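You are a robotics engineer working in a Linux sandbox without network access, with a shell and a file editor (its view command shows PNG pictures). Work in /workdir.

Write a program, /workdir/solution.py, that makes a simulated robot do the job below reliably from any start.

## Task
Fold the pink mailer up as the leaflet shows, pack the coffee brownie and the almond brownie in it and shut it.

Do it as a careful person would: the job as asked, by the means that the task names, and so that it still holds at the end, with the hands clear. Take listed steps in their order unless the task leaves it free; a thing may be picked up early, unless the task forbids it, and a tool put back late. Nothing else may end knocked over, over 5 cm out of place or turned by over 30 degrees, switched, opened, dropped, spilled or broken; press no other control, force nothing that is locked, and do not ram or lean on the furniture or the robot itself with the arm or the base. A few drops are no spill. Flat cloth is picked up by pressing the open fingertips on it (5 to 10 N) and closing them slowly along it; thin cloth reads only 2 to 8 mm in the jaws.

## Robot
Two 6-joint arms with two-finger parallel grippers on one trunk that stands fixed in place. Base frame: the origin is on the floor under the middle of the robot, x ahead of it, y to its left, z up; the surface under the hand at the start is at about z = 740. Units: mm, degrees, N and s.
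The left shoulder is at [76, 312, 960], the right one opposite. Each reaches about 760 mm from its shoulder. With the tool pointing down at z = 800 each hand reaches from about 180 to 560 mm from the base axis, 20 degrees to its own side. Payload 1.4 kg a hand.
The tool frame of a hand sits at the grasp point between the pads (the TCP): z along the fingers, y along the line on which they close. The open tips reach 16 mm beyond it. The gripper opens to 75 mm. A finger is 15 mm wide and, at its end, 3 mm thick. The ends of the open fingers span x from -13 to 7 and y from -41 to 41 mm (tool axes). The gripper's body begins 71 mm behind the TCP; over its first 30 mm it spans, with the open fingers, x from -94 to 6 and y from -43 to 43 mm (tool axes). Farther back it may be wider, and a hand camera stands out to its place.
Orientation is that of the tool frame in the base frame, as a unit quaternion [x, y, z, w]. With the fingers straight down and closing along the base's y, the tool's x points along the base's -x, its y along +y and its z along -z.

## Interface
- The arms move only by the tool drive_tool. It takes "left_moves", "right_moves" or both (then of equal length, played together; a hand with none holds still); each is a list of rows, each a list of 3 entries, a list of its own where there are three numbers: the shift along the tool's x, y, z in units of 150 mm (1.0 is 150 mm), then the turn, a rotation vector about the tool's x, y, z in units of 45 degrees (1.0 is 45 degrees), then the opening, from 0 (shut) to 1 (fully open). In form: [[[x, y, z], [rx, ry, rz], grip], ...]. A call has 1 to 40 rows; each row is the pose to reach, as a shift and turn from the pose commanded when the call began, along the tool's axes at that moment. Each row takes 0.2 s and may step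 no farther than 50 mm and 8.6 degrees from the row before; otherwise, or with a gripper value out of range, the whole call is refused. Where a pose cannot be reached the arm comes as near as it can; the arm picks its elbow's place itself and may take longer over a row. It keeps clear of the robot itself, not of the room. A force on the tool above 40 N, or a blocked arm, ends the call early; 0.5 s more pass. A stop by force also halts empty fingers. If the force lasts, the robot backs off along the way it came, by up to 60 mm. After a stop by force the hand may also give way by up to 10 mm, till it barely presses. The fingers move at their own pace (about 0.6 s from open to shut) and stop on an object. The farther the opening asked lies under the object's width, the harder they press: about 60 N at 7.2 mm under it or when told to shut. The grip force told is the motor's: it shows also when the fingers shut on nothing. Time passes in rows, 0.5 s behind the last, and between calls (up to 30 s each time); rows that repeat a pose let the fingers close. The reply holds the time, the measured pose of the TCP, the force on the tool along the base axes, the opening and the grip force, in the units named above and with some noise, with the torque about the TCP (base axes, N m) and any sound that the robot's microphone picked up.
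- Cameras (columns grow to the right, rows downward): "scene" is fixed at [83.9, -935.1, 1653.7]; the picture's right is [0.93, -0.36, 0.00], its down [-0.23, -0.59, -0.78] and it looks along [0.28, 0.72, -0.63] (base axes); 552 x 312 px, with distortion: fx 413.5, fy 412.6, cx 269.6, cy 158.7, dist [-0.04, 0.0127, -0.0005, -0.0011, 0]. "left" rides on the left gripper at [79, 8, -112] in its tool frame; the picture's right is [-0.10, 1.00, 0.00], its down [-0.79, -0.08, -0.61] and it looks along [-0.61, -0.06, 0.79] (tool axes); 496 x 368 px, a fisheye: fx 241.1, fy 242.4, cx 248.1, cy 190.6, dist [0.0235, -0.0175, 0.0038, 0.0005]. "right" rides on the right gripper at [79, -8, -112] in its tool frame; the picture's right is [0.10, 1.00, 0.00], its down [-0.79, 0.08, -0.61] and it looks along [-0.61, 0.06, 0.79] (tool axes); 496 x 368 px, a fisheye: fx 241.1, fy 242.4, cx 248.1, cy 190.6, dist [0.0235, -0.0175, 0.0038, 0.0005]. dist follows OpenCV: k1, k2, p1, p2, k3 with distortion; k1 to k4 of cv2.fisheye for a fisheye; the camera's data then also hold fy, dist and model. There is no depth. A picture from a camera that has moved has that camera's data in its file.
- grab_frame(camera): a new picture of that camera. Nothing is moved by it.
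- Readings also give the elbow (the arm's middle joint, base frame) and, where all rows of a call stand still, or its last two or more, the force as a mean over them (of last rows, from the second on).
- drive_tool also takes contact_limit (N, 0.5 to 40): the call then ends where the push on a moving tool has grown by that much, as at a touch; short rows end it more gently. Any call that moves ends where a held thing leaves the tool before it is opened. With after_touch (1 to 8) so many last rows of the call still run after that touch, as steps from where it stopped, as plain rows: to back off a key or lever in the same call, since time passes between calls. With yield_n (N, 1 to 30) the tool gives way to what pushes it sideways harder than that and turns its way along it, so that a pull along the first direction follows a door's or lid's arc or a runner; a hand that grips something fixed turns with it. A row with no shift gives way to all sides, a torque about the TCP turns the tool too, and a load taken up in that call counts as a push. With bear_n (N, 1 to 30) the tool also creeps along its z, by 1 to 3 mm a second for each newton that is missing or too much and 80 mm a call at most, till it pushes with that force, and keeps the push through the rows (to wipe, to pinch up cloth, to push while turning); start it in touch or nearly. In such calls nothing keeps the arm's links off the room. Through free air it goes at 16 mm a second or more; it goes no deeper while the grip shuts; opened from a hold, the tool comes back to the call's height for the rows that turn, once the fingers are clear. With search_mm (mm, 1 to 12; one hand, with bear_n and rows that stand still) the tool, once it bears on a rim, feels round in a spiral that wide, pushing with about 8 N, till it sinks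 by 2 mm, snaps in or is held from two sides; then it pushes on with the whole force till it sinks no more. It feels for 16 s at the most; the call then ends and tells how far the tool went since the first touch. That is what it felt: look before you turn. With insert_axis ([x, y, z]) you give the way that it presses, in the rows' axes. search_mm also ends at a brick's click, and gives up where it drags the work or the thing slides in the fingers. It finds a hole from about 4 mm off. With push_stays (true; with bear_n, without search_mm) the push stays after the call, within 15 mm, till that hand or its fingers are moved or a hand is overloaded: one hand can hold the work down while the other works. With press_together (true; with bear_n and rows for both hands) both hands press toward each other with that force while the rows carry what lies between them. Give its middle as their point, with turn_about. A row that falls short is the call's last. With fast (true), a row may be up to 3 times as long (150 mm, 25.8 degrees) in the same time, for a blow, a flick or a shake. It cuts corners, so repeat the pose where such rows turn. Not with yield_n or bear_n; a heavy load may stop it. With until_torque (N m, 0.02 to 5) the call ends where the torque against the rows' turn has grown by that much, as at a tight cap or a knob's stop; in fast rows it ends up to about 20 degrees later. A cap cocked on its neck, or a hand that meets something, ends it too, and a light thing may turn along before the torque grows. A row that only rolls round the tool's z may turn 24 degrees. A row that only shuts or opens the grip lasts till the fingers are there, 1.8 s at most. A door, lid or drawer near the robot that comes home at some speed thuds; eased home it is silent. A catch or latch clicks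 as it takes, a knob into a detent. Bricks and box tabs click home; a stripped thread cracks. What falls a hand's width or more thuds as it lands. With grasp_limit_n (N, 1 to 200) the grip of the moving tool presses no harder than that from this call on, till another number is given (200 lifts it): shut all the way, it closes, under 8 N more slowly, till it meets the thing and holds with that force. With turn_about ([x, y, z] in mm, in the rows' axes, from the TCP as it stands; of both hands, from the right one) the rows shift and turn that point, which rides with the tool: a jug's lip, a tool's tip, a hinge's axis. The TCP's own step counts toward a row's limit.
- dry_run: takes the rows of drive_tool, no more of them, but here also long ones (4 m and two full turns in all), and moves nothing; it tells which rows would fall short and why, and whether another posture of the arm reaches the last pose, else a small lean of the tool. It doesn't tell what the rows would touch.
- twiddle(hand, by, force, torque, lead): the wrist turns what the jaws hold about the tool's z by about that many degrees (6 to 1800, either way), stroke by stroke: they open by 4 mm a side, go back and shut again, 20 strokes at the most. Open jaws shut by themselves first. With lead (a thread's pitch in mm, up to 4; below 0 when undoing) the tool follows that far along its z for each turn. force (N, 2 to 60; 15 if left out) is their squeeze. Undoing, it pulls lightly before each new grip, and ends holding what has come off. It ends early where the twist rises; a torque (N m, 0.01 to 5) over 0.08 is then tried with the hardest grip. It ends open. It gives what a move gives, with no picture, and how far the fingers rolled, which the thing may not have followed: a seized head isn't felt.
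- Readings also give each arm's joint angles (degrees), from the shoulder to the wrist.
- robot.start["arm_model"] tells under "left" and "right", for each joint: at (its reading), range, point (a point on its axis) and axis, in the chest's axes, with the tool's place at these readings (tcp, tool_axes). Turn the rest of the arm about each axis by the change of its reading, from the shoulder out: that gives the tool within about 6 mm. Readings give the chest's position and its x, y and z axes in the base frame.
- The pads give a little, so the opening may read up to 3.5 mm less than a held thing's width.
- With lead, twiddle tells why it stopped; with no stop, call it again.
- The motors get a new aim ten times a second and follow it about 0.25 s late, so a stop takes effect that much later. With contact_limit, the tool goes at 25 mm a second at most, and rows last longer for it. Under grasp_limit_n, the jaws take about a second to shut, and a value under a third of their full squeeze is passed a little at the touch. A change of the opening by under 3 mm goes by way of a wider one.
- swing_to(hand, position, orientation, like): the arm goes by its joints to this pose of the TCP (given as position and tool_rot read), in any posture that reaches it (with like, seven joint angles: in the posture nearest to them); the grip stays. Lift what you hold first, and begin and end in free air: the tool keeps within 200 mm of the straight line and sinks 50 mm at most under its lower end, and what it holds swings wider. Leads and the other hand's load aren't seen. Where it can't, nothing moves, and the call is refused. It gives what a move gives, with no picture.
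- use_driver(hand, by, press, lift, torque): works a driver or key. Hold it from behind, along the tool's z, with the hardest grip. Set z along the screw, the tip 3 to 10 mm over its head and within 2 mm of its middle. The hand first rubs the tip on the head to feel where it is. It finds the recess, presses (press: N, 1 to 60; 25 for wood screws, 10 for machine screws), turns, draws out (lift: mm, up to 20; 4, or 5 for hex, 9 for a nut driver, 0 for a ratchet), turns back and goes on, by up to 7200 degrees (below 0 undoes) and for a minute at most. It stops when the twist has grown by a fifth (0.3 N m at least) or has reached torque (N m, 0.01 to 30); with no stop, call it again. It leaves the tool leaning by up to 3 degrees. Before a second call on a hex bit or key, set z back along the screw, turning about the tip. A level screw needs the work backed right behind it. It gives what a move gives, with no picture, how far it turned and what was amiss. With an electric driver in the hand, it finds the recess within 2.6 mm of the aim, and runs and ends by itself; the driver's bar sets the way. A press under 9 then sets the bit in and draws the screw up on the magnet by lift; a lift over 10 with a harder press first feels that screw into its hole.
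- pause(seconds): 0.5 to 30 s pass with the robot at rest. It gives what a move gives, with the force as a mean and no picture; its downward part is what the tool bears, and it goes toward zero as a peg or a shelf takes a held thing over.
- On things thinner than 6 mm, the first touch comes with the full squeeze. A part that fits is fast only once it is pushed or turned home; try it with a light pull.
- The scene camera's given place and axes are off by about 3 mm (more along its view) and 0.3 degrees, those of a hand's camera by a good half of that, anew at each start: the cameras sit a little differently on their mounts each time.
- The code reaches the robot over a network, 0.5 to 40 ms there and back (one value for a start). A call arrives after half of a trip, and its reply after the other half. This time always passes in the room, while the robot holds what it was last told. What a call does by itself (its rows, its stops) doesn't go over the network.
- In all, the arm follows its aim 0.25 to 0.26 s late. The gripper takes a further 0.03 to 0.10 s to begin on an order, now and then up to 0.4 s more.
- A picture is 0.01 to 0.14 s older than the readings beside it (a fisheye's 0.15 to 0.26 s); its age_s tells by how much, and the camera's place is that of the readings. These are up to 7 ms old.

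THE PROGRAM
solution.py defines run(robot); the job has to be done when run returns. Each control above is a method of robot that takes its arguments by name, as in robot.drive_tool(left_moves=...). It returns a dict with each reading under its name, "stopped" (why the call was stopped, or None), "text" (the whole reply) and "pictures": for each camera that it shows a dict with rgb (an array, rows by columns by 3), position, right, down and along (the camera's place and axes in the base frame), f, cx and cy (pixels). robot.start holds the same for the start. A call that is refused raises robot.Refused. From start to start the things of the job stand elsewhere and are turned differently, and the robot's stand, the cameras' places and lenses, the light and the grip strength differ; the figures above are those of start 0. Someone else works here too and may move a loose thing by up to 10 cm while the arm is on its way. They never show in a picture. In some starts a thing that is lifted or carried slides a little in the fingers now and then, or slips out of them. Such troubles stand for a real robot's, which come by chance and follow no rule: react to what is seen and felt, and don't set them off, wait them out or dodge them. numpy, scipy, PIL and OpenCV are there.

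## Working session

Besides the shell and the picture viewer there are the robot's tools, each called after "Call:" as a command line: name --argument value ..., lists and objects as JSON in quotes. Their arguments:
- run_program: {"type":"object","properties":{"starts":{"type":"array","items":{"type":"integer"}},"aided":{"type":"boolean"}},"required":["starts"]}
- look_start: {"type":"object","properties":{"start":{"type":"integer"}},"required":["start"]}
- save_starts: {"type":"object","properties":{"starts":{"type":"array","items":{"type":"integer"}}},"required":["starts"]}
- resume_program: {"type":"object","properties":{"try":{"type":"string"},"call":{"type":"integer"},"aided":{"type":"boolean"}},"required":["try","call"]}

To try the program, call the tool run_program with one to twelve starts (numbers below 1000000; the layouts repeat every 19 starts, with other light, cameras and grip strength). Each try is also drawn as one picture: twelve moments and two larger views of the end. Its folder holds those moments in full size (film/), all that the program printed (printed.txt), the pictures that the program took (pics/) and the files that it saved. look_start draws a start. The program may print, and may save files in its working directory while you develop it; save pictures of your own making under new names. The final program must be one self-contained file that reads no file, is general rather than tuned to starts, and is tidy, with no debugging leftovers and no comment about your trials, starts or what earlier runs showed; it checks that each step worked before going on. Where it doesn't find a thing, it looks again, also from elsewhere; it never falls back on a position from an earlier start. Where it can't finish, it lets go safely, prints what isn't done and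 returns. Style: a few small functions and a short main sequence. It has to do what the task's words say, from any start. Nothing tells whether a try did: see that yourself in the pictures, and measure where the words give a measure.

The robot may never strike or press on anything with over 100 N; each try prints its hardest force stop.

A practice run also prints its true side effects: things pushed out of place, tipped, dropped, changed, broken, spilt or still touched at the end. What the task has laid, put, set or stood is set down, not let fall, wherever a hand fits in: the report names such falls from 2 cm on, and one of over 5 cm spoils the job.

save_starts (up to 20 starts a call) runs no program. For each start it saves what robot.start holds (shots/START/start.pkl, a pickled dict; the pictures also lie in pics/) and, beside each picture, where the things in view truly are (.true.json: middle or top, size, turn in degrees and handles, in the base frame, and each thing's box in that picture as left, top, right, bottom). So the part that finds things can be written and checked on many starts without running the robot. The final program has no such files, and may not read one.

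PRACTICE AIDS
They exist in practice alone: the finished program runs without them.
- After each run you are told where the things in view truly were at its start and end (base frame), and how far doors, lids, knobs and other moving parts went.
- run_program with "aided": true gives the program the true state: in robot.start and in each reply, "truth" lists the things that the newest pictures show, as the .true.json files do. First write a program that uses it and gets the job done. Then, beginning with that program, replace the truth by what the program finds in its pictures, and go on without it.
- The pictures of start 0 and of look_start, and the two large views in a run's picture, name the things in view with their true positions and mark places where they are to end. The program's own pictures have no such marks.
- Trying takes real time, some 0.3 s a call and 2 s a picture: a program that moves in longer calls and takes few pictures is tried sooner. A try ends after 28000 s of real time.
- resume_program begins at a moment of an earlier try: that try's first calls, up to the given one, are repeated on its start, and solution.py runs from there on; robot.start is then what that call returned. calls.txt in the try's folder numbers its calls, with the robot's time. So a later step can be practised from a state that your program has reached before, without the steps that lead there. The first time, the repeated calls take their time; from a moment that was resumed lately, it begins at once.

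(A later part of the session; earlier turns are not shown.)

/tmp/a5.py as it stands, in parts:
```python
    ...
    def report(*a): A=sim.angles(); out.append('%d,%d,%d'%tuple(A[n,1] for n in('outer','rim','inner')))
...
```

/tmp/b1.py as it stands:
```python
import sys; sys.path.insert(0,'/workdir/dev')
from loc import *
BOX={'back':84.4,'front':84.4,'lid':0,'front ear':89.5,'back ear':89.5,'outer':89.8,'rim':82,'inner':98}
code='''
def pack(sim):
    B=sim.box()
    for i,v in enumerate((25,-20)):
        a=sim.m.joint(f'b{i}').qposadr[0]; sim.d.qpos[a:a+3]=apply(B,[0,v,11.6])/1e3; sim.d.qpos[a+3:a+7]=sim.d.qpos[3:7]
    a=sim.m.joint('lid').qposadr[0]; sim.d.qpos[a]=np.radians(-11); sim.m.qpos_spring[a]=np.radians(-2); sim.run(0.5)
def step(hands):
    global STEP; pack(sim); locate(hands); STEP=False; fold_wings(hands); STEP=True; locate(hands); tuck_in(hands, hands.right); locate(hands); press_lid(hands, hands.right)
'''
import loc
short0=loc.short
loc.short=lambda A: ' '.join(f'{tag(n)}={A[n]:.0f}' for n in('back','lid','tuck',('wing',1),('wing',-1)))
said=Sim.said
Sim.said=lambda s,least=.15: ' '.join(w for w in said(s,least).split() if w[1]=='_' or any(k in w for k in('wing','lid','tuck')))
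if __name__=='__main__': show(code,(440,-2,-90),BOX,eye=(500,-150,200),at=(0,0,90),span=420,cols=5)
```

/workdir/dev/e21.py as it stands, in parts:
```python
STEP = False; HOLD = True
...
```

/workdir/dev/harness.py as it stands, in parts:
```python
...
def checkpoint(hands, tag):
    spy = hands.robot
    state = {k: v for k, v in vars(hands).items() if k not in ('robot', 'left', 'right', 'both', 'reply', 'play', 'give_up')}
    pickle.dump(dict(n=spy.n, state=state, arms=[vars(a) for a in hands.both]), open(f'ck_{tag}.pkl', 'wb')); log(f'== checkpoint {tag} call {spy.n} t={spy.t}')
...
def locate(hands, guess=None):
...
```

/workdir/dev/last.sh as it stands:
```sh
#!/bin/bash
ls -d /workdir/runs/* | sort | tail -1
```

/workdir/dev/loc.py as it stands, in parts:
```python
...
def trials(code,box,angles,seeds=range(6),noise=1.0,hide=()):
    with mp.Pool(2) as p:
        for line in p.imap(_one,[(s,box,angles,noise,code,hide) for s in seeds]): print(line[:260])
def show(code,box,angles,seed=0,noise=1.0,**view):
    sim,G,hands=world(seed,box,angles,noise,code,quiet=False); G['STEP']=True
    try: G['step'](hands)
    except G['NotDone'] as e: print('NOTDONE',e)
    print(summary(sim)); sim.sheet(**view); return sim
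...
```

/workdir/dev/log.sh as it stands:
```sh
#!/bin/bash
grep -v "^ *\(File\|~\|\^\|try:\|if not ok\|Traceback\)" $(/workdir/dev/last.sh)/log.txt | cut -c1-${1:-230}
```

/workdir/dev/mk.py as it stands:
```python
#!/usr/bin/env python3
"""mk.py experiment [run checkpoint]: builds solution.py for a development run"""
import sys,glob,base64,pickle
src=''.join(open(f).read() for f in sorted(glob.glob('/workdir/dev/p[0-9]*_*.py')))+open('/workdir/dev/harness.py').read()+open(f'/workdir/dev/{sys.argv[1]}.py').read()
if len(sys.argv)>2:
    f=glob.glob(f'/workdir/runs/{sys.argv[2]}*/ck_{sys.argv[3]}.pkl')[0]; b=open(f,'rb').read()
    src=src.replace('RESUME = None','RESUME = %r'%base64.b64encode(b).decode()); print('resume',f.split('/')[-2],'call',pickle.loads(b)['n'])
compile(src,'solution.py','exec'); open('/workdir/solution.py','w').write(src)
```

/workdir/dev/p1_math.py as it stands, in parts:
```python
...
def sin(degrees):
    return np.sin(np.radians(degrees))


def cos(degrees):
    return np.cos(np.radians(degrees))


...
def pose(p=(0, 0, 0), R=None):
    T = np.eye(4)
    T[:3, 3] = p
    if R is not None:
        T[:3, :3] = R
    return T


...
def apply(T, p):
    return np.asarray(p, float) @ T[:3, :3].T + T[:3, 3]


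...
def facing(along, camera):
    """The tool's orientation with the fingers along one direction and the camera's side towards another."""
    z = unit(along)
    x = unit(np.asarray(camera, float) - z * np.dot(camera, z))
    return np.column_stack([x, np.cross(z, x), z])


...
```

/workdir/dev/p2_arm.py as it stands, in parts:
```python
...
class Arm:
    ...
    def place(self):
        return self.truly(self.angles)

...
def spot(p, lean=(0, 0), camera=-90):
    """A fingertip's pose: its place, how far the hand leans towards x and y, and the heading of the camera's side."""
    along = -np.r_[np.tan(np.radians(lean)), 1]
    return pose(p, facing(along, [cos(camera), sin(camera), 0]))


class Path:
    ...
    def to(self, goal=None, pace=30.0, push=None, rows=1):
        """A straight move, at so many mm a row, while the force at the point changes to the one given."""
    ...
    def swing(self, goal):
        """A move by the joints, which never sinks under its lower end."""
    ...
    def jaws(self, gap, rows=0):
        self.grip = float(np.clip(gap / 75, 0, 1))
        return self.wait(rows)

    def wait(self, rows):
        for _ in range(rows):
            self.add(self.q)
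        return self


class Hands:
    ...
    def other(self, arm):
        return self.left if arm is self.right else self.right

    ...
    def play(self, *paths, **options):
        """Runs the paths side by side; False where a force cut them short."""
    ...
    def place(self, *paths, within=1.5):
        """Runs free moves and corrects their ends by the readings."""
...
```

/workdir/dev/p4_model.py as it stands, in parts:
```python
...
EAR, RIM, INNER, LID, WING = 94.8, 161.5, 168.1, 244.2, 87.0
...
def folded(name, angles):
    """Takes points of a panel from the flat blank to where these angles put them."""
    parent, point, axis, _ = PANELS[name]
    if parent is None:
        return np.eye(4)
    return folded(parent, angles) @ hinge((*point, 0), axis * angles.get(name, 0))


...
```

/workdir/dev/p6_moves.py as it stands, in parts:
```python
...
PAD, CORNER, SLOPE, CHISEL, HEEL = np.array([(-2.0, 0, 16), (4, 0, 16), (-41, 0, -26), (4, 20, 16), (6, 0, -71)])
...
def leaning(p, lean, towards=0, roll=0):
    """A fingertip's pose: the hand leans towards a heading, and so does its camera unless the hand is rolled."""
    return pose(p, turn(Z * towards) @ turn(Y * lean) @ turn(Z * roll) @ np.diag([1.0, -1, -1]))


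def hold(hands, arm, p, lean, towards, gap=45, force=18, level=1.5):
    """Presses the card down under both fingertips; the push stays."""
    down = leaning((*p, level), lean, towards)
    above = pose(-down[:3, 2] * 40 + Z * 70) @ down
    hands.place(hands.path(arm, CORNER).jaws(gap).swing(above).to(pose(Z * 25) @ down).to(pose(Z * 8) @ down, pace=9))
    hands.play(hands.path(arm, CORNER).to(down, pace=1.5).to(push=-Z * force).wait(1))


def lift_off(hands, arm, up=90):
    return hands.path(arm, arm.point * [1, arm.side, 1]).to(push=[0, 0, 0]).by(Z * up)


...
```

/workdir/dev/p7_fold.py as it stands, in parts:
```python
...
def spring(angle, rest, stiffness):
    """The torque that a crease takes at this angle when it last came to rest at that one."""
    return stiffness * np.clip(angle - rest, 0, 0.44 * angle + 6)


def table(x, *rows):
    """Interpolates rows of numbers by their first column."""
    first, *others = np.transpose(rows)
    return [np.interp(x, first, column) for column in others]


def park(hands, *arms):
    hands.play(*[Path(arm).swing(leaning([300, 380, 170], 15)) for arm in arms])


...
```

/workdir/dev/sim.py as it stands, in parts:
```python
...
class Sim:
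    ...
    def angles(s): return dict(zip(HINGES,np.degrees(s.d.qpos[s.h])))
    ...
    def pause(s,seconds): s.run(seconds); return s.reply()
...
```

Call:
resume_program --try "036_start17" --call 261 --aided true

```text
start 17: the program ran to its end; ended at 547 s after 20 calls; force stops 0; side effects: none; picture: runs/039_start17/film.png
truly, at the start (base frame, mm): pink mailer middle [384.0, -31.0, 741.0], turned -90.0 degrees; coffee brownie middle [540.0, 257.0, 750.0], turned 69.0 degrees; pink mailer inside top [388.0, -31.0, 743.0], turned -90.0 degrees; almond brownie middle [364.0, -406.0, 750.0], turned -140.0 degrees; pink mailer right front ear middle [293.0, -154.0, 741.0], turned to -0.0 degrees (shut 90.0, open 0.0); pink mailer right outer wall middle [385.0, -161.0, 741.0], turned to 0.0 degrees (shut 90.0, open 0.0); pink mailer right wall top middle [385.0, -196.0, 741.0], turned to 0.0 degrees (shut 90.0, open 0.0); pink mailer right inner wall middle [385.0, -231.0, 741.0], turned to 0.0 degrees (shut 90.0, open 0.0); pink mailer front wall middle [291.0, -32.0, 741.0], turned to 0.0 degrees (shut 90.0, open 0.0); pink mailer right back ear middle [476.0, -153.0, 741.0], turned to 0.0 degrees (shut 90.0, open 0.0); pink mailer back wall middle [477.0, -31.0, 741.0], turned to -0.0 degrees (shut 90.0, open 0.0); pink mailer left front ear middle [291.0, 90.0, 741.0], turned to -0.0 degrees (shut 90.0, open 0.0); pink mailer left outer wall middle [383.0, 99.0, 741.0], turned to 0.0 degrees (shut 90.0, open 0.0); pink mailer right lid wing middle [570.0, -141.0, 741.0], turned to 0.0 degrees (shut 90.0, open 0.0); pink mailer left inner wall middle [382.0, 168.0, 741.0], turned to 0.0 degrees (shut 90.0, open 0.0); pink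 mailer lid middle [568.0, -30.0, 741.0], turned to -0.0 degrees (shut 90.0, open 0.0)
truly, at the end (base frame, mm): pink mailer middle [416.0, -5.0, 741.0], turned -89.0 degrees; coffee brownie middle [540.0, 257.0, 750.0], turned 69.0 degrees; pink mailer inside top [420.0, -5.0, 743.0], turned -89.0 degrees; almond brownie middle [364.0, -406.0, 750.0], turned -140.0 degrees; pink mailer left lid wing middle [440.0, 98.0, 858.0], turned to 49.1 degrees (shut 90.0, open 0.0); pink mailer right lid wing middle [442.0, -107.0, 857.0], turned to 50.1 degrees (shut 90.0, open 0.0); pink mailer right wall top middle [417.0, -100.0, 805.0], turned to 84.7 degrees (shut 90.0, open 0.0); pink mailer left wall top middle [414.0, 90.0, 805.0], turned to 88.8 degrees (shut 90.0, open 0.0); pink mailer right front ear middle [380.0, -100.0, 774.0], turned to 89.5 degrees (shut 90.0, open 0.0); pink mailer right outer wall middle [417.0, -103.0, 773.0], turned to 89.6 degrees (shut 90.0, open 0.0); pink mailer left outer wall middle [414.0, 94.0, 773.0], turned to 89.6 degrees (shut 90.0, open 0.0); pink mailer right inner wall middle [417.0, -96.0, 774.0], turned to 94.6 degrees (shut 90.0, open 0.0); pink mailer left inner wall middle [414.0, 87.0, 774.0], turned to 90.6 degrees (shut 90.0, open 0.0); pink mailer tuck flap middle [433.0, -5.0, 946.0], turned to -1.2 degrees (shut 90.0, open 0.0); pink mailer lid middle [458.0, -4.0, 862.0], turned to 15.8 degrees (shut 90.0, open 0.0); pink mailer front wall middle [351.0, -5.0, 773.0], turned to 84.5 degrees (shut 90.0, open 0.0)
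truly, parts that move: pink mailer right front ear turns from 90 (shut) to 0 (open) degrees: -0 at the start, -0 to 89.5 on the way, 89.5 at the end; pink mailer right outer wall turns from 90 (shut) to 0 (open) degrees: 0 at the start, 0 to 89.6 on the way, 89.6 at the end; pink mailer right wall top turns from 90 (shut) to 0 (open) degrees: 0 at the start, 0 to 85.4 on the way, 84.7 at the end; pink mailer right inner wall turns from 90 (shut) to 0 (open) degrees: 0 at the start, 0 to 94.6 on the way, 94.6 at the end; pink mailer front wall turns from 90 (shut) to 0 (open) degrees: 0 at the start, 0 to 84.6 on the way, 84.5 at the end; pink mailer right back ear turns from 90 (shut) to 0 (open) degrees: 0 at the start, 0 to 0 on the way, 0 at the end; pink mailer back wall turns from 90 (shut) to 0 (open) degrees: -0 at the start, -0 to 91.2 on the way, 91.2 at the end; pink mailer left front ear turns from 90 (shut) to 0 (open) degrees: -0 at the start, -0 to 89.5 on the way, 89.5 at the end
```

```bash
cd /workdir; dev/log.sh 200
```

```text
  located 444.4 -4.3 -91.1 F=85 Lfe=90 Liw=90 Low=90 Lwt=90 Lid=-11 Rfe=90 Riw=94 Row=90 Rwt=85 box=444,-4,-91,0
#268 beside: B=85 Llw=14 Lid=-9 RLw=14 box=438,-5,-91,2 | l tip(-105,76,120) off(-1,-5,-8) F(0,0,1) g5/2N | r tip(103,78,123) off(1,-3,-5) F(0,0,1) g6/2N
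#270 80 83: Llw=73 RLw=74 box=437,-5,-90,2 | l tip(-93,55,125) off(-4,-5,-5) F(0,1,0) g5/2N | r tip(93,58,129) off(3,-2,-1) F(-1,1,-1) g6/2N
#272 99 114: B=87 Llw=90 Lid=19 RLw=93 box=429,-5,-90,0 | l tip(-88,16,105) off(-4,-7,-9) F(0,3,-1) g6/1N | r tip(87,18,109) off(3,-5,-5) F(-1,3,-2) g6/2N
#274 101 144: B=91 Llw=92 Lid=38 box=428,-5,-90,1 | l tip(-86,-5,80) off(-4,-6,-2) F(1,7,-4) g6/4N | r tip(86,-4,82) off(4,-5,0) F(-1,7,-4) g6/4N
#276 open: Llw=84 Lid=14 RLw=87 box=429,-4,-90,0 | l tip(-79,-5,83) off(8,-4,3) F(-1,5,-2) g30/1N | r tip(76,-4,83) off(-14,1,15) F(1,4,-4) g30/1N
#278 out: Llw=49 Lid=16 RLw=50 box=416,-5,-89,0 | l tip(-103,-78,105) off(-3,-4,4) F(2,8,-5) g30/0N | r tip(107,-79,102) off(4,-3,7) F(-2,9,-6) g30/0N
#280 wings free:  | l tip(-223,-69,133) off(-4,6,4) F(1,0,-2) g30/0N | r tip(221,-65,135) off(3,10,5) F(0,-1,0) g30/0N
  located 415.7 -4.7 -89.3 
== checkpoint wings call 281 t=547.2
wall 64 sim 547.2
```

```bash
cd /workdir
cat > dev/p8_lid.py <<'E'
# ---------------------------------------------------------------- the lid

LOWERED = 130


def on_lid(hands, panel, slant, bend=0):
    """The pose of a wing or the tuck when the lid stands at this slant."""
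    back = hands.angles["back"]
    return folded(panel, {"back": back, "lid": slant - back, panel: bend})


def at_wing(hands, bend, slant, out=0):
    """The pose of the jaws astride a wing, or so far drawn back from it."""
    along = [-cos(48), -sin(48), 0]
    return on_lid(hands, ("wing", 1), slant, bend) @ pose([WING + 22, 190, 0], facing(along, -Y)) @ pose(-Z * out)


def fold_wings(hands):
    """Each hand takes a wing and turns it in; together they lower the lid till the wings are between the walls."""
    first = hands.angles["back"] + hands.angles["lid"]
    hands.place(*[hands.path(arm, PAD).jaws(66).swing(at_wing(hands, 22, first + 4, 90)).to(at_wing(hands, 22, first + 2, 55), pace=15)
                  for arm in hands.both], within=2.5)
    hands.play(*[hands.path(arm, PAD).to(at_wing(hands, 22, first), pace=10).jaws(6, 3).jaws(0, 3) for arm in hands.both], grasp_limit_n=25)
    report(hands, 'gripped', 'scene')
    paths = [hands.path(arm, PAD) for arm in hands.both]
    for bend, slant in ((40, 78), (60, 82), (78, 88), (88, 98), (93, 108), (94, 119), (93, LOWERED)):
        for path in paths:
            path.to(at_wing(hands, bend, slant), push=-Z * 0.7, pace=10)
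    hands.play(*[path.wait(2) for path in paths])
    report(hands, 'lowered', 'scene')


def leave_wing(hands, arm):
    hands.play(hands.path(arm, PAD).jaws(30, 3).to(at_wing(hands, 88, LOWERED), push=[0, 0, 0]).to(at_wing(hands, 84, LOWERED - 4, 75), pace=14)
               .to(leaning([220, -75, 130], 50, -35)))
    report(hands, 'left the wing', 'scene')


def tuck_in(hands, arm):
    """The near finger folds the tuck and steers it behind the front wall, while the far one brings the lid down."""
    def fold(path, bend, slant):
        reach, gap, up = table(bend, (0, 47, 75, 0.2), (35, 45, 75, 1.1), (65, 43, 75, 1.1), (95, 43, 66, 0.4), (110, 43, 56, 0))
        squeeze, down = table(slant, (141, 0, 0), (145, 7, 0.4), (152, 10, 1))
        panel = on_lid(hands, "tuck", slant, bend)
        force = (1 - down) * (panel[:3, 2] * spring(bend, 0, 3.9) / 43 - panel[:3, 1] * up) + down * np.array([0, 1.2, -3.5])
        near = spot(apply(panel, [0, LID + reach, -2]), (15, -20), 0)
        return path.jaws(gap - squeeze).to(near @ pose(-Y * (gap - squeeze) / 2), push=force, pace=7)

    def step(tag):
        nonlocal path
        if STEP:
            hands.play(path); report(hands, tag, 'scene'); path = hands.path(arm)

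    holder = hands.other(arm)
    leave_wing(hands, arm)
    start = fold(hands.path(arm), -16, LOWERED - 2).T
    hands.place(hands.path(arm).jaws(75).swing(pose([130, -10, 10]) @ start).to(pose([40, 0, 15]) @ start).to(start, pace=12), within=2.5)
    hands.play(fold(hands.path(arm), 2, LOWERED + 1).wait(1))
    report(hands, 'on tuck', 'scene')
    leave_wing(hands, holder)
    hold(hands, holder, (94, -14), 60, 0, 62, 20, 64.5)
    report(hands, 'held', 'scene')
    path = hands.path(arm)
    for bend in (20, 40, 60, 80, 95, 110):
        fold(path, bend, LOWERED + (141 - LOWERED) * min(bend / 80, 1))
        step(f'{bend}')
    for bend, slant in ((112, 145), (112, 150), (111, 155), (110, 159)):
        fold(path, bend, slant)
        step(f'{bend} {slant}')
    for slant, gap, tilt in ((163, 62, 8), (168, 75, 4), (174, 75, 4), (180, 75, 4)):
        far = apply(on_lid(hands, "tuck", slant), [0, LID - 36, -1.5])
        path.jaws(gap).to(spot(far, (15, -tilt), 0) @ pose(Y * gap / 2), push=-Z * 3.5, pace=7)
        step(f'{slant}')
    hands.play(path.to(push=-Z * 7).wait(2))
    report(hands, 'pressed', 'scene')
    hands.play(lift_off(hands, arm, 60))
    report(hands, 'lid free', 'scene')
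E
cat > /tmp/b4.py <<'E'
import sys; sys.path.insert(0,'/tmp')
from b1 import *
code=code[:code.index('def step')].replace('(25,-20)','(25,-20)' if 'p' in sys.argv else '()')+'''
def step(hands):
    pack(sim); locate(hands); fold_wings(hands); tuck_in(hands, hands.right)
'''
if 't' in sys.argv: trials(code,(450,-2,-90),BOX,range(6))
else: show(code,(450,-2,-90),BOX,eye=(500,-200,250),at=(0,0,100),span=520,cols=5)
E
python3 /tmp/b4.py | sed 's/[RL]inner>[RL]wing[^ ]*//g; s/Rwing=88 Lwing=88//; s/l_finger[^ ]*rim[^ ]*//g' | cut -c1-230
```

```text
gripped: back=85 lid=-8 tuck=0 Rwing=22 Lwing=22 || r_finger+0>Rwing:8.1@109,72,137 r_finger+1>Rwing:9.1@112,75,156 r_finger+2>Rwing:7.6@131,68,160 r_finger-0>Rwing:8.1@110,75,137 r_finger-1>Rwing:8.5@116,78,159 r_finger-2>Rwing:8
lowered: back=85 lid=46 tuck=-0 Rwing=93 Lwing=92 | l off[ 0 -1 -2] g3 | r off[ 0 -1 -2] g3 || r_finger+0>Rwing:12.8@84,-2,100 r_finger+1>Rwing:8.5@84,-17,112 r_finger+2>Rwing:3.6@83,-34,101 r_finger-0>Rwing:3.4@87,-3,100 r_finger
left the wing: back=86 lid=46 tuck=-1 Rwing=88 Lwing=90 | l off[-3 -1 -2] g3 ||  l_finger+0>Lwing:7.4@-88,-1,99 l_finger+1>Lwing:7.8@-88,-15,111 l_finger+2>Lwing:10.1@-88,-33,101 l_finger-0>Lwing:7.4@-85,-1,102 l_finger-1>Lwing:12
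on tuck: back=86 lid=46 tuck=4 Rwing=88 Lwing=90 | l off[-3 -2 -2] g3 ||  l_finger+0>Lwing:7.0@-89,-1,99 l_finger+1>Lwing:8.0@-89,-15,111 l_finger+2>Lwing:10.1@-89,-33,101 l_finger-0>Lwing:6.9@-86,-1,102 l_finger-1>Lwing:14.2@-86,
left the wing: back=86 lid=46 tuck=4  || r_finger+0>tuck:0.4@4,-47,188  
held: back=86 lid=46 tuck=4  || r_finger+0>tuck:0.4@1,-47,188    
20: back=86 lid=47 tuck=22  || r_finger+0>tuck:1.4@1,-60,172    
40: back=86 lid=53 tuck=34  || r_finger+0>tuck:2.0@1,-72,150    
60: back=86 lid=53 tuck=58  || r_finger+0>tuck:2.8@1,-71,129    
80: back=86 lid=56 tuck=76  || r_finger+0>tuck:3.6@1,-63,112    
95: back=86 lid=56 tuck=91  || r_finger+0>tuck:4.1@1,-55,104    
110: back=86 lid=55 tuck=106  || r_finger+0>tuck:4.5@1,-44,100    
112 145: back=86 lid=57 tuck=112  || r_finger-0>lid:4.0@3,4,112 r_finger+0>tuck:4.7@1,-42,94    
112 150: back=86 lid=62 tuck=113  | r off[ 2  6 10] g47 || r_finger-0>lid:7.7@3,1,106 r_finger+0>tuck:3.9@1,-43,89    
111 155: back=86 lid=70 tuck=109  | r off[ 2  3 11] g47 || r_finger-0>lid:8.8@3,-4,97 r_finger+0>tuck:4.3@1,-47,80    
110 159: back=86 lid=80 tuck=100  | r off[ 2 -1  6] g47 || r_finger-0>lid:8.7@3,-9,84 r_finger+0>tuck:4.7@1,-53,67    
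163: back=86 lid=82 tuck=92 Rwing=87 Lwing=88 | r off[ 0  1 -5] g62 || front>tuck:2.6@0,-63,33 r_finger-0>lid:1.2@0,-16,83    
168: back=86 lid=82 tuck=92  | r off[0 5 0] g75 || front>tuck:2.8@-0,-63,33 r_finger-0>lid:2.6@1,-13,82    
174: back=86 lid=85 tuck=91 Rwing=87 Lwing=88 | r off[0 6 4] g75 || front>tuck:2.2@-0,-62,26 r_finger-0>lid:3.3@1,-14,77    
180: back=86 lid=91 tuck=87  | r off[0 5 5] g75 || front>tuck:3.7@0,-61,14 Rwing>back:0.6@86,65,63 Lwing>back:0.2@-86,65,63 r_finger-0>lid:5.3@1,-15,69    
pressed: back=86 lid=93 tuck=86  | r off[0 5 2] g75 || front>tuck:1.9@0,-61,9 Rwing>back:0.7@87,64,63 Lwing>back:0.7@-87,64,63 r_finger-0>lid:7.0@1,-16,66  Rinnertab-1>Rwing:1.3@90,-22,10  Linnertab-1>Lwing:1.1@-90,-22,10  
lid free: back=86 lid=93 tuck=86  || front>tuck:1.4@-0,-61,9 Rwing>back:0.7@87,64,63 Lwing>back:0.7@-87,64,63  Rinnertab-1>Rwing:0.8@90,-22,10  Linnertab-1>Lwing:0.8@-90,-22,10  
back=86 lid=93 tuck=86  | moved 3,4,2 LOCKLOCK  t52  | r_finger>Rwing:17 l_finger>Lwing:16 r_finger>tuck:8  r_finger>lid:13
```

View /workdir/v/m.png

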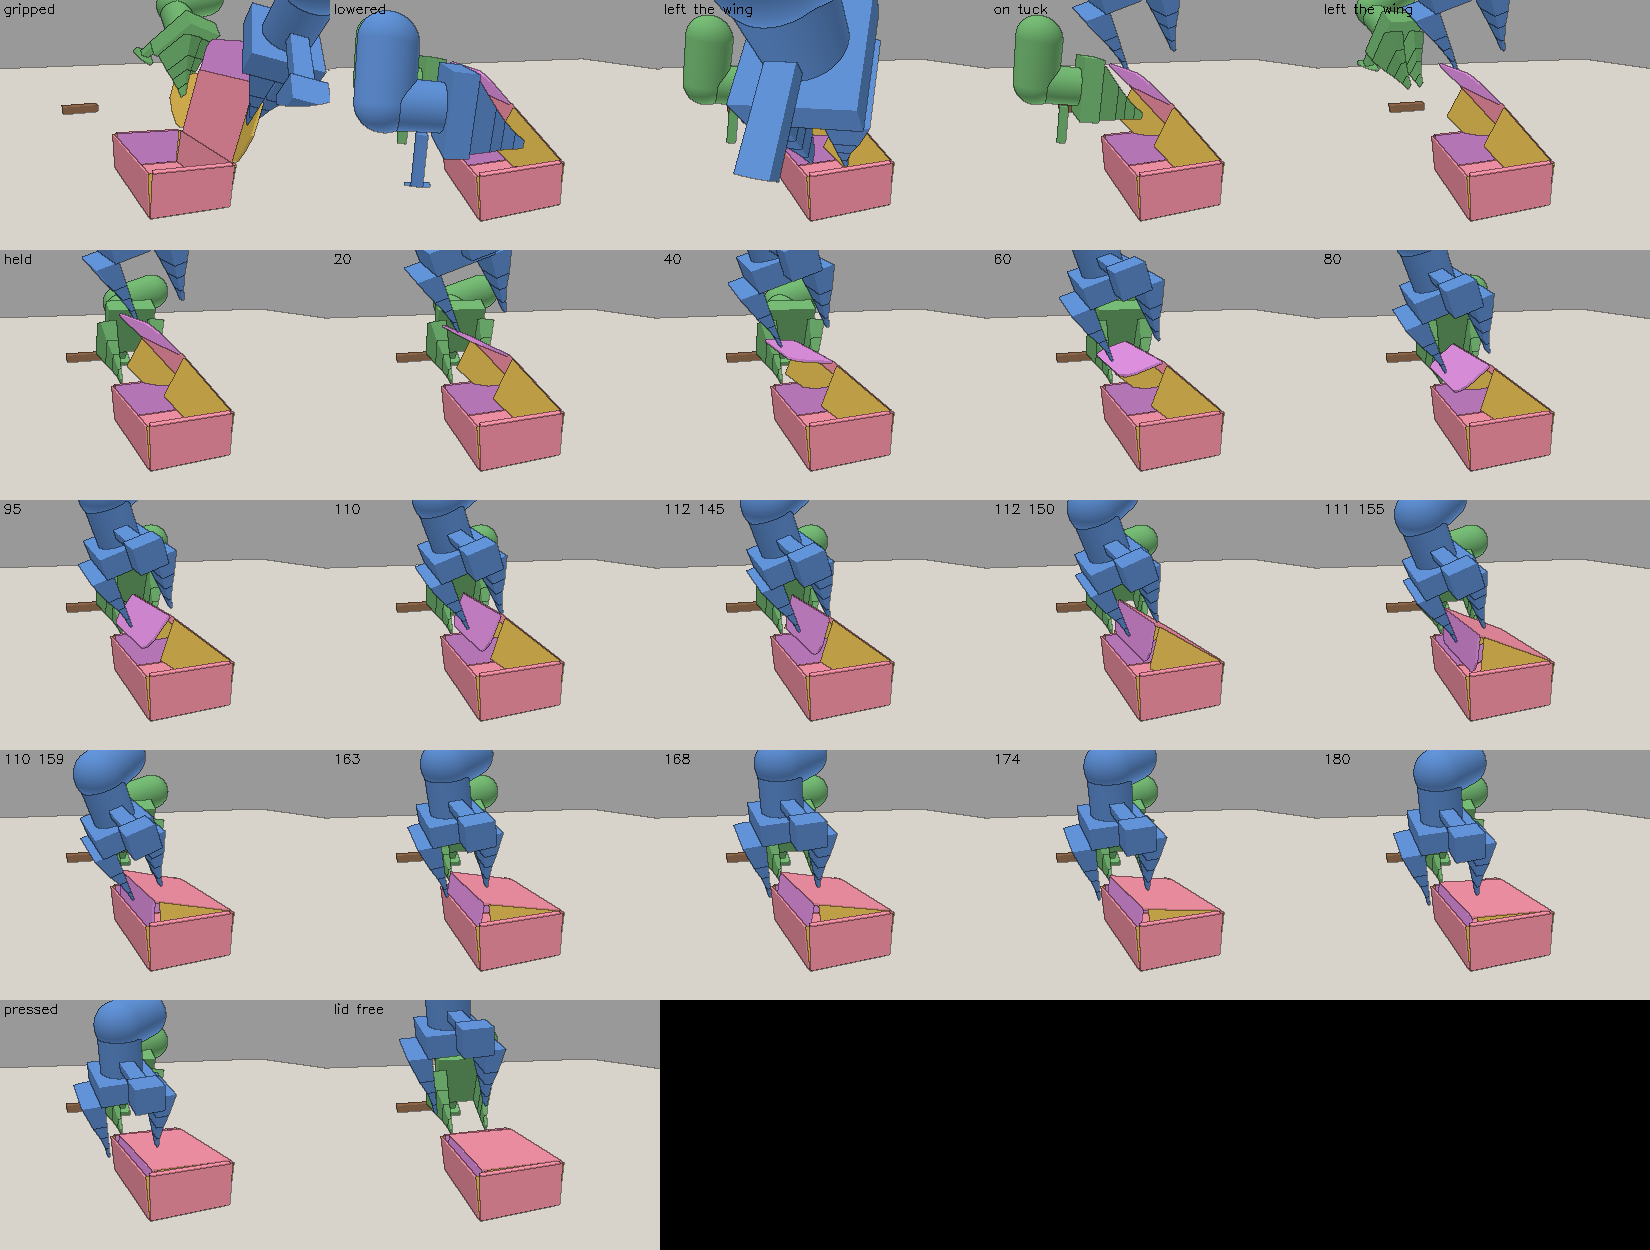

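```bash
cd /workdir; cat > dev/e21.py <<'E'
STEP = True
def experiment(hands):
    L, R = hands.both
    locate(hands); fold_wings(hands); checkpoint(hands, 'wings')
    t = hands.robot.truth
    if t['lid']['now'] < 30: return
    tuck_in(hands, R); hands.play(lift_off(hands, L, 40)); park(hands, L, R); locate(hands); checkpoint(hands, 'shut')
E
python3 dev/mk.py e21 036 box
```

```text
resume 036_start17 call 261
```

Call:
resume_program --try "036_start17" --call 261 --aided true

```text
start 17: the program ran to its end; ended at 591 s after 58 calls; force stops 0; side effects: none; picture: runs/040_start17/film.png
truly, at the start (base frame, mm): pink mailer middle [384.0, -31.0, 741.0], turned -90.0 degrees; coffee brownie middle [540.0, 257.0, 750.0], turned 69.0 degrees; pink mailer inside top [388.0, -31.0, 743.0], turned -90.0 degrees; almond brownie middle [364.0, -406.0, 750.0], turned -140.0 degrees; pink mailer right front ear middle [293.0, -154.0, 741.0], turned to -0.0 degrees (shut 90.0, open 0.0); pink mailer right outer wall middle [385.0, -161.0, 741.0], turned to 0.0 degrees (shut 90.0, open 0.0); pink mailer right wall top middle [385.0, -196.0, 741.0], turned to 0.0 degrees (shut 90.0, open 0.0); pink mailer right inner wall middle [385.0, -231.0, 741.0], turned to 0.0 degrees (shut 90.0, open 0.0); pink mailer front wall middle [291.0, -32.0, 741.0], turned to 0.0 degrees (shut 90.0, open 0.0); pink mailer right back ear middle [476.0, -153.0, 741.0], turned to 0.0 degrees (shut 90.0, open 0.0); pink mailer back wall middle [477.0, -31.0, 741.0], turned to -0.0 degrees (shut 90.0, open 0.0); pink mailer left front ear middle [291.0, 90.0, 741.0], turned to -0.0 degrees (shut 90.0, open 0.0); pink mailer left outer wall middle [383.0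, 99.0, 741.0], turned to 0.0 degrees (shut 90.0, open 0.0); pink mailer right lid wing middle [570.0, -141.0, 741.0], turned to 0.0 degrees (shut 90.0, open 0.0); pink mailer left inner wall middle [382.0, 168.0, 741.0], turned to 0.0 degrees (shut 90.0, open 0.0); pink mailer lid middle [568.0, -30.0, 741.0], turned to -0.0 degrees (shut 90.0, open 0.0)
truly, at the end (base frame, mm): pink mailer middle [432.0, -5.0, 741.0], turned -91.0 degrees; coffee brownie middle [540.0, 257.0, 750.0], turned 69.0 degrees; almond brownie middle [364.0, -406.0, 750.0], turned -140.0 degrees; pink mailer right wall top middle [430.0, -100.0, 805.0], turned to 83.6 degrees (shut 90.0, open 0.0); pink mailer left wall top middle [433.0, 91.0, 805.0], turned to 90.0 degrees (shut 90.0, open 0.0); pink mailer right front ear middle [393.0, -99.0, 774.0], turned to 89.5 degrees (shut 90.0, open 0.0); pink mailer right outer wall middle [430.0, -103.0, 773.0], turned to 89.6 degrees (shut 90.0, open 0.0); pink mailer right lid wing middle [428.0, -92.0, 786.0], turned to 88.7 degrees (shut 90.0, open 0.0); pink mailer right inner wall middle [430.0, -96.0, 774.0], turned to 95.9 degrees (shut 90.0, open 0.0); pink mailer left outer wall middle [433.0, 94.0, 773.0], turned to 89.6 degrees (shut 90.0, open 0.0); pink mailer left lid wing middle [431.0, 83.0, 786.0], turned to 88.0 degrees (shut 90.0, open 0.0); pink mailer tuck flap middle [345.0, -3.0, 815.0], turned to 1.3 degrees (shut 90.0, open 0.0); pink mailer lid middle [432.0, -5.0, 809.0], turned to 84.4 degrees (shut 90.0, open 0.0); pink mailer front wall middle [367.0, -3.0, 773.0], turned to 84.6 degrees (shut 90.0, open 0.0); pink mailer back wall middle [493.0, -6.0, 773.0], turned to 91.2 degrees (shut 90.0, open 0.0)
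truly, parts that move: pink mailer right front ear turns from 90 (shut) to 0 (open) degrees: -0 at the start, -0 to 89.5 on the way, 89.5 at the end; pink mailer right outer wall turns from 90 (shut) to 0 (open) degrees: 0 at the start, 0 to 89.6 on the way, 89.6 at the end; pink mailer right wall top turns from 90 (shut) to 0 (open) degrees: 0 at the start, 0 to 85.4 on the way, 83.6 at the end; pink mailer right inner wall turns from 90 (shut) to 0 (open) degrees: 0 at the start, 0 to 95.9 on the way, 95.9 at the end; pink mailer front wall turns from 90 (shut) to 0 (open) degrees: 0 at the start, 0 to 84.6 on the way, 84.6 at the end; pink mailer right back ear turns from 90 (shut) to 0 (open) degrees: 0 at the start, 0 to 0 on the way, 0 at the end; pink mailer back wall turns from 90 (shut) to 0 (open) degrees: -0 at the start, -0 to 91.2 on the way, 91.2 at the end; pink mailer left front ear turns from 90 (shut) to 0 (open) degrees: -0 at the start, -0 to 90.3 on the way, 89.5 at the end
```

```bash
cd /workdir; dev/log.sh 170
```

```text
  located 444.4 -4.3 -91.1 F=85 Lfe=90 Liw=90 Low=90 Lwt=90 Lid=-11 Rfe=90 Riw=94 Row=90 Rwt=85 box=444,-4,-91,0
#268 gripped: Llw=21 Lid=-7 RLw=22 box=439,-5,-91,5 | l tip(-108,79,124) off(1,-1,-5) F(-1,0,1) g2/25N | r tip(109,80,129) off(-2,0,0) F(0,0,0) g2/25N
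#270 lowered: Llw=89 Lid=40 RLw=94 box=443,-4,-88,0 | l tip(-89,2,93) off(-3,-7,-6) F(1,6,-2) g3/26N | r tip(85,6,100) off(-1,-3,1) F(0,4,-2) g2/25N
== checkpoint wings call 270 t=539.2
#272 left the wing: B=89 RLw=87 box=443,-3,-88,1 | l tip(-92,1,93) off(-6,-7,-5) F(1,7,-3) g2/25N | r tip(221,-69,132) off(2,7,2) F(0,-2,1) g30/0N
#276 on tuck: box=442,-3,-88,1 | l tip(-92,1,93) off(-6,-8,-6) F(1,7,-3) g2/25N
#278 left the wing: Llw=86 Lid=38 box=438,-3,-90,1 | l tip(-223,-75,128) off(-4,-1,-2) F(2,1,-1) g30/0N
#284 held: box=432,-5,-92,0 | l tip(-98,-18,61) off(-4,-4,-3) F(1,1,-20) g62/0N
#286 20: Llw=88 Lid=44 Tk=2 | l tip(-97,-18,61) off(-3,-4,-3) F(1,1,-20) g62/0N
#288 40: Lid=49 Tk=4 | l tip(-97,-18,61) off(-3,-4,-3) F(1,1,-20) g63/0N
#290 60:  | l tip(-97,-18,61) off(-3,-5,-3) F(1,1,-20) g63/1N
#292 80: Llw=92 Lid=68 Tk=2 | l tip(-97,-18,61) off(-3,-4,-3) F(1,1,-20) g62/0N | r tip(-3,-22,128) off(-1,5,4) F(0,3,-3) g71/1N
#294 95: Lid=66 | l tip(-97,-18,61) off(-3,-4,-3) F(1,1,-20) g62/0N | r tip(-3,-2,124) off(-2,19,9) F(0,1,-2) g66/0N
#296 110: Lid=60 | l tip(-97,-18,61) off(-3,-4,-3) F(1,1,-20) g62/0N | r tip(-5,11,123) off(-5,26,15) F(0,1,-3) g60/0N
#298 112 145: Lid=63 | l tip(-97,-18,61) off(-3,-4,-3) F(1,1,-20) g62/0N | r tip(-4,8,115) off(-6,25,17) F(0,1,-4) g49/0N
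#300 112 150: B=91 Lid=72 RLw=89 | l tip(-97,-18,61) off(-3,-4,-3) F(1,1,-20) g62/0N | r tip(-4,-4,99) off(-3,18,11) F(0,0,-4) g48/0N
#302 111 155: Llw=89 Lid=80 | l tip(-98,-17,61) off(-4,-3,-3) F(1,1,-20) g62/0N | r tip(-3,-7,89) off(-3,17,10) F(0,-1,-4) g46/0N
#304 110 159: Lid=86 | r tip(-3,-9,80) off(-3,17,10) F(0,-1,-4) g46/0N
#306 163: Riw=96 | r tip(-2,-45,78) off(0,0,-6) F(0,-1,-1) g62/0N
#308 168:  | r tip(0,-51,75) off(0,1,-4) F(0,0,-2) g75/0N
#310 174: Lid=88 | r tip(1,-53,70) off(0,-1,-1) F(0,0,-3) g75/0N
#312 180: Tk=4 | r tip(1,-52,69) off(0,0,8) F(-1,1,-7) g75/0N
#314 pressed: Tk=6 | r tip(1,-53,68) off(0,0,6) F(-1,1,-10) g75/0N
#316 lid free: Tk=1 | l tip(-96,-18,61) off(-2,-4,-3) F(0,1,-20) g62/0N | r tip(-4,-48,129) off(-5,5,7) F(0,0,-2) g75/0N
  located 431.6 -4.5 -91.1 Lid=84 box=432,-5,-91,0
== checkpoint shut call 319 t=591.1
wall 152 sim 591.1
```

```bash
cd /workdir; cat >> dev/p8_lid.py <<'E'


def at_lid(hands, slant):
    """The pose of a fingertip on the outside of the lid."""
    return spot(apply(on_lid(hands, "tuck", slant), [20, LID - 22, -1.5]), (20, -5), 0)
E
cat > dev/e22.py <<'E'
STEP = True
def experiment(hands):
    L, R = hands.both
    hands.angles['back'] = 88
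    leave_wing(hands, R)
    hands.place(hands.path(R).jaws(0).swing(pose([130, 0, 30]) @ at_lid(hands, 116)).to(at_lid(hands, 116), pace=20), within=2.5)
    hands.play(hands.path(R).to(at_lid(hands, 130), push=[0, -0.5, -0.7], pace=7).wait(1)); report(hands, 'on lid', 'scene')
    leave_wing(hands, L); checkpoint(hands, 'onlid')
    for slant in (136, 141, 146):
        hands.play(hands.path(R).to(at_lid(hands, slant), push=[0, -0.6, -1.8], pace=7).wait(2)); report(hands, f'to {slant}', 'scene')
        hands.play(hands.path(R).to(at_lid(hands, slant - 20), push=[0, 0, 0], pace=7).wait(2)); report(hands, 'off', 'scene')
        hands.robot.pause(seconds=15); report(hands, 'later', 'scene'); checkpoint(hands, f's{slant}')
E
python3 dev/mk.py e22 040 wings
```

```text
resume 040_start17 call 270
```

Call:
resume_program --try "040_start17" --call 270 --aided true

```text
start 17: the program ran to its end; ended at 615 s after 26 calls; force stops 0; side effects: none; picture: runs/041_start17/film.png
truly, at the start (base frame, mm): pink mailer middle [384.0, -31.0, 741.0], turned -90.0 degrees; coffee brownie middle [540.0, 257.0, 750.0], turned 69.0 degrees; pink mailer inside top [388.0, -31.0, 743.0], turned -90.0 degrees; almond brownie middle [364.0, -406.0, 750.0], turned -140.0 degrees; pink mailer right front ear middle [293.0, -154.0, 741.0], turned to -0.0 degrees (shut 90.0, open 0.0); pink mailer right outer wall middle [385.0, -161.0, 741.0], turned to 0.0 degrees (shut 90.0, open 0.0); pink mailer right wall top middle [385.0, -196.0, 741.0], turned to 0.0 degrees (shut 90.0, open 0.0); pink mailer right inner wall middle [385.0, -231.0, 741.0], turned to 0.0 degrees (shut 90.0, open 0.0); pink mailer front wall middle [291.0, -32.0, 741.0],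 turned to 0.0 degrees (shut 90.0, open 0.0); pink mailer right back ear middle [476.0, -153.0, 741.0], turned to 0.0 degrees (shut 90.0, open 0.0); pink mailer back wall middle [477.0, -31.0, 741.0], turned to -0.0 degrees (shut 90.0, open 0.0); pink mailer left front ear middle [291.0, 90.0, 741.0], turned to -0.0 degrees (shut 90.0, open 0.0); pink mailer left outer wall middle [383.0, 99.0, 741.0], turned to 0.0 degrees (shut 90.0, open 0.0); pink mailer right lid wing middle [570.0, -141.0, 741.0], turned to 0.0 degrees (shut 90.0, open 0.0); pink mailer left inner wall middle [382.0, 168.0, 741.0], turned to 0.0 degrees (shut 90.0, open 0.0); pink mailer lid middle [568.0, -30.0, 741.0], turned to -0.0 degrees (shut 90.0, open 0.0)
truly, at the end (base frame, mm): pink mailer middle [381.0, 1.0, 741.0], turned -103.0 degrees; coffee brownie middle [540.0, 257.0, 750.0], turned 69.0 degrees; pink mailer inside top [385.0, 0.0, 743.0], turned -103.0 degrees; almond brownie middle [364.0, -406.0, 750.0], turned -140.0 degrees; pink mailer lid middle [422.0, -9.0, 861.0], turned to 20.4 degrees (shut 90.0, open 0.0); pink mailer tuck flap middle [394.0, -2.0, 944.0], turned to 1.5 degrees (shut 90.0, open 0.0); pink mailer right lid wing middle [382.0, -103.0, 856.0], turned to 54.2 degrees (shut 90.0, open 0.0); pink mailer back wall middle [441.0, -13.0, 773.0], turned to 88.9 degrees (shut 90.0, open 0.0); pink mailer left lid wing middle [428.0, 94.0, 856.0], turned to 50.8 degrees (shut 90.0, open 0.0); pink mailer right wall top middle [360.0, -92.0, 805.0], turned to 87.0 degrees (shut 90.0, open 0.0); pink mailer right back ear middle [393.0, -100.0, 772.0], turned to 89.5 degrees (shut 90.0, open 0.0); pink mailer left wall top middle [402.0, 94.0, 805.0],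 turned to 89.1 degrees (shut 90.0, open 0.0); pink mailer right inner wall middle [360.0, -88.0, 774.0], turned to 92.4 degrees (shut 90.0, open 0.0); pink mailer right outer wall middle [359.0, -95.0, 773.0], turned to 89.5 degrees (shut 90.0, open 0.0); pink mailer left outer wall middle [403.0, 97.0, 773.0], turned to 89.5 degrees (shut 90.0, open 0.0); pink mailer right front ear middle [323.0, -84.0, 774.0], turned to 89.5 degrees (shut 90.0, open 0.0)
truly, parts that move: pink mailer right front ear turns from 90 (shut) to 0 (open) degrees: -0 at the start, -0 to 89.5 on the way, 89.5 at the end; pink mailer right outer wall turns from 90 (shut) to 0 (open) degrees: 0 at the start, 0 to 89.6 on the way, 89.5 at the end; pink mailer right wall top turns from 90 (shut) to 0 (open) degrees: 0 at the start, 0 to 87.2 on the way, 87 at the end; pink mailer right inner wall turns from 90 (shut) to 0 (open) degrees: 0 at the start, 0 to 94.4 on the way, 92.4 at the end; pink mailer front wall turns from 90 (shut) to 0 (open) degrees: 0 at the start, 0 to 84.6 on the way, 84.5 at the end; pink mailer right back ear turns from 90 (shut) to 0 (open) degrees: 0 at the start, 0 to 89.5 on the way, 89.5 at the end; pink mailer back wall turns from 90 (shut) to 0 (open) degrees: -0 at the start, -0 to 88.9 on the way, 88.9 at the end; pink mailer left front ear turns from 90 (shut) to 0 (open) degrees: -0 at the start, -0 to 89.5 on the way, 89.5 at the end
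```

```bash
cd /workdir; dev/log.sh 170
```

```text
#272 left the wing: B=89 F=84 Lfe=90 Liw=90 Llw=88 Low=90 Lwt=89 Lid=40 Rfe=90 RLw=87 Row=90 Rwt=85 box=443,-3,-88,1 | l tip(-92,1,93) off(-6,-7,-5) F(1,7,-3) g2/26N | r 
#276 on lid: Llw=90 Riw=94 Tk=-2 box=439,-1,-90,0 | l tip(-91,1,93) off(-5,-8,-6) F(1,7,-3) g2/25N | r tip(24,2,139) off(4,1,0) F(-1,-1,-1) g0/25N
#278 left the wing: Llw=83 Lid=30 RLw=84 Tk=0 box=423,-2,-94,0 | l tip(-223,-76,128) off(-4,-1,-2) F(1,0,0) g30/0N | r tip(23,2,139) off(3,0,1) F(-1,0,-1) g0/25N
== checkpoint onlid call 278 t=556.1
#280 to 136: Llw=81 Lid=27 RLw=82 box=404,-4,-100,0 | l tip(-221,-85,124) off(-2,-10,-5) F(2,2,-1) g30/0N | r tip(24,-9,129) off(4,-3,-3) F(-1,0,-1) g0/24N
#282 off: Llw=51 Lid=19 RLw=67 box=402,-4,-100,0 | l tip(-221,-85,125) off(-2,-10,-5) F(2,2,-1) g30/0N | r tip(18,20,152) off(0,0,0) F(0,0,0) g0/25N
#284 later: RLw=56 | l tip(-221,-85,125) off(-2,-10,-5) F(2,2,-1) g30/0N | r tip(18,20,152) off(0,0,0) F(0,0,0) g0/25N
== checkpoint s136 call 284 t=575.1
#286 to 141: Lid=21 Tk=3 box=383,-2,-102,0 | l tip(-221,-84,125) off(-2,-9,-4) F(2,2,-1) g30/0N | r tip(25,-14,124) off(3,-4,-1) F(0,0,-2) g0/24N
#288 off: box=382,-1,-103,0 | l tip(-221,-84,125) off(-2,-9,-4) F(2,2,-2) g30/0N | r tip(18,13,148) off(0,0,1) F(0,0,0) g0/25N
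#290 later:  | l tip(-221,-84,125) off(-2,-9,-4) F(2,2,-2) g30/0N | r tip(18,13,148) off(0,0,1) F(0,0,0) g0/25N
== checkpoint s141 call 290 t=594.9
#292 to 146: Riw=92 RLw=54 Rwt=87 Tk=5 | l tip(-221,-83,126) off(-2,-8,-4) F(2,2,-2) g30/0N | r tip(22,-16,122) off(0,-1,3) F(0,0,-3) g0/24N
#294 off: Tk=2 box=381,1,-103,0 | l tip(-221,-83,126) off(-2,-8,-4) F(2,2,-2) g30/0N | r tip(16,5,143) off(-1,-1,0) F(0,0,0) g0/24N
#296 later:  | l tip(-221,-83,126) off(-2,-8,-4) F(2,2,-2) g30/0N | r tip(16,5,143) off(-1,-1,0) F(0,0,0) g0/24N
== checkpoint s146 call 296 t=614.6
wall 123 sim 614.6
```

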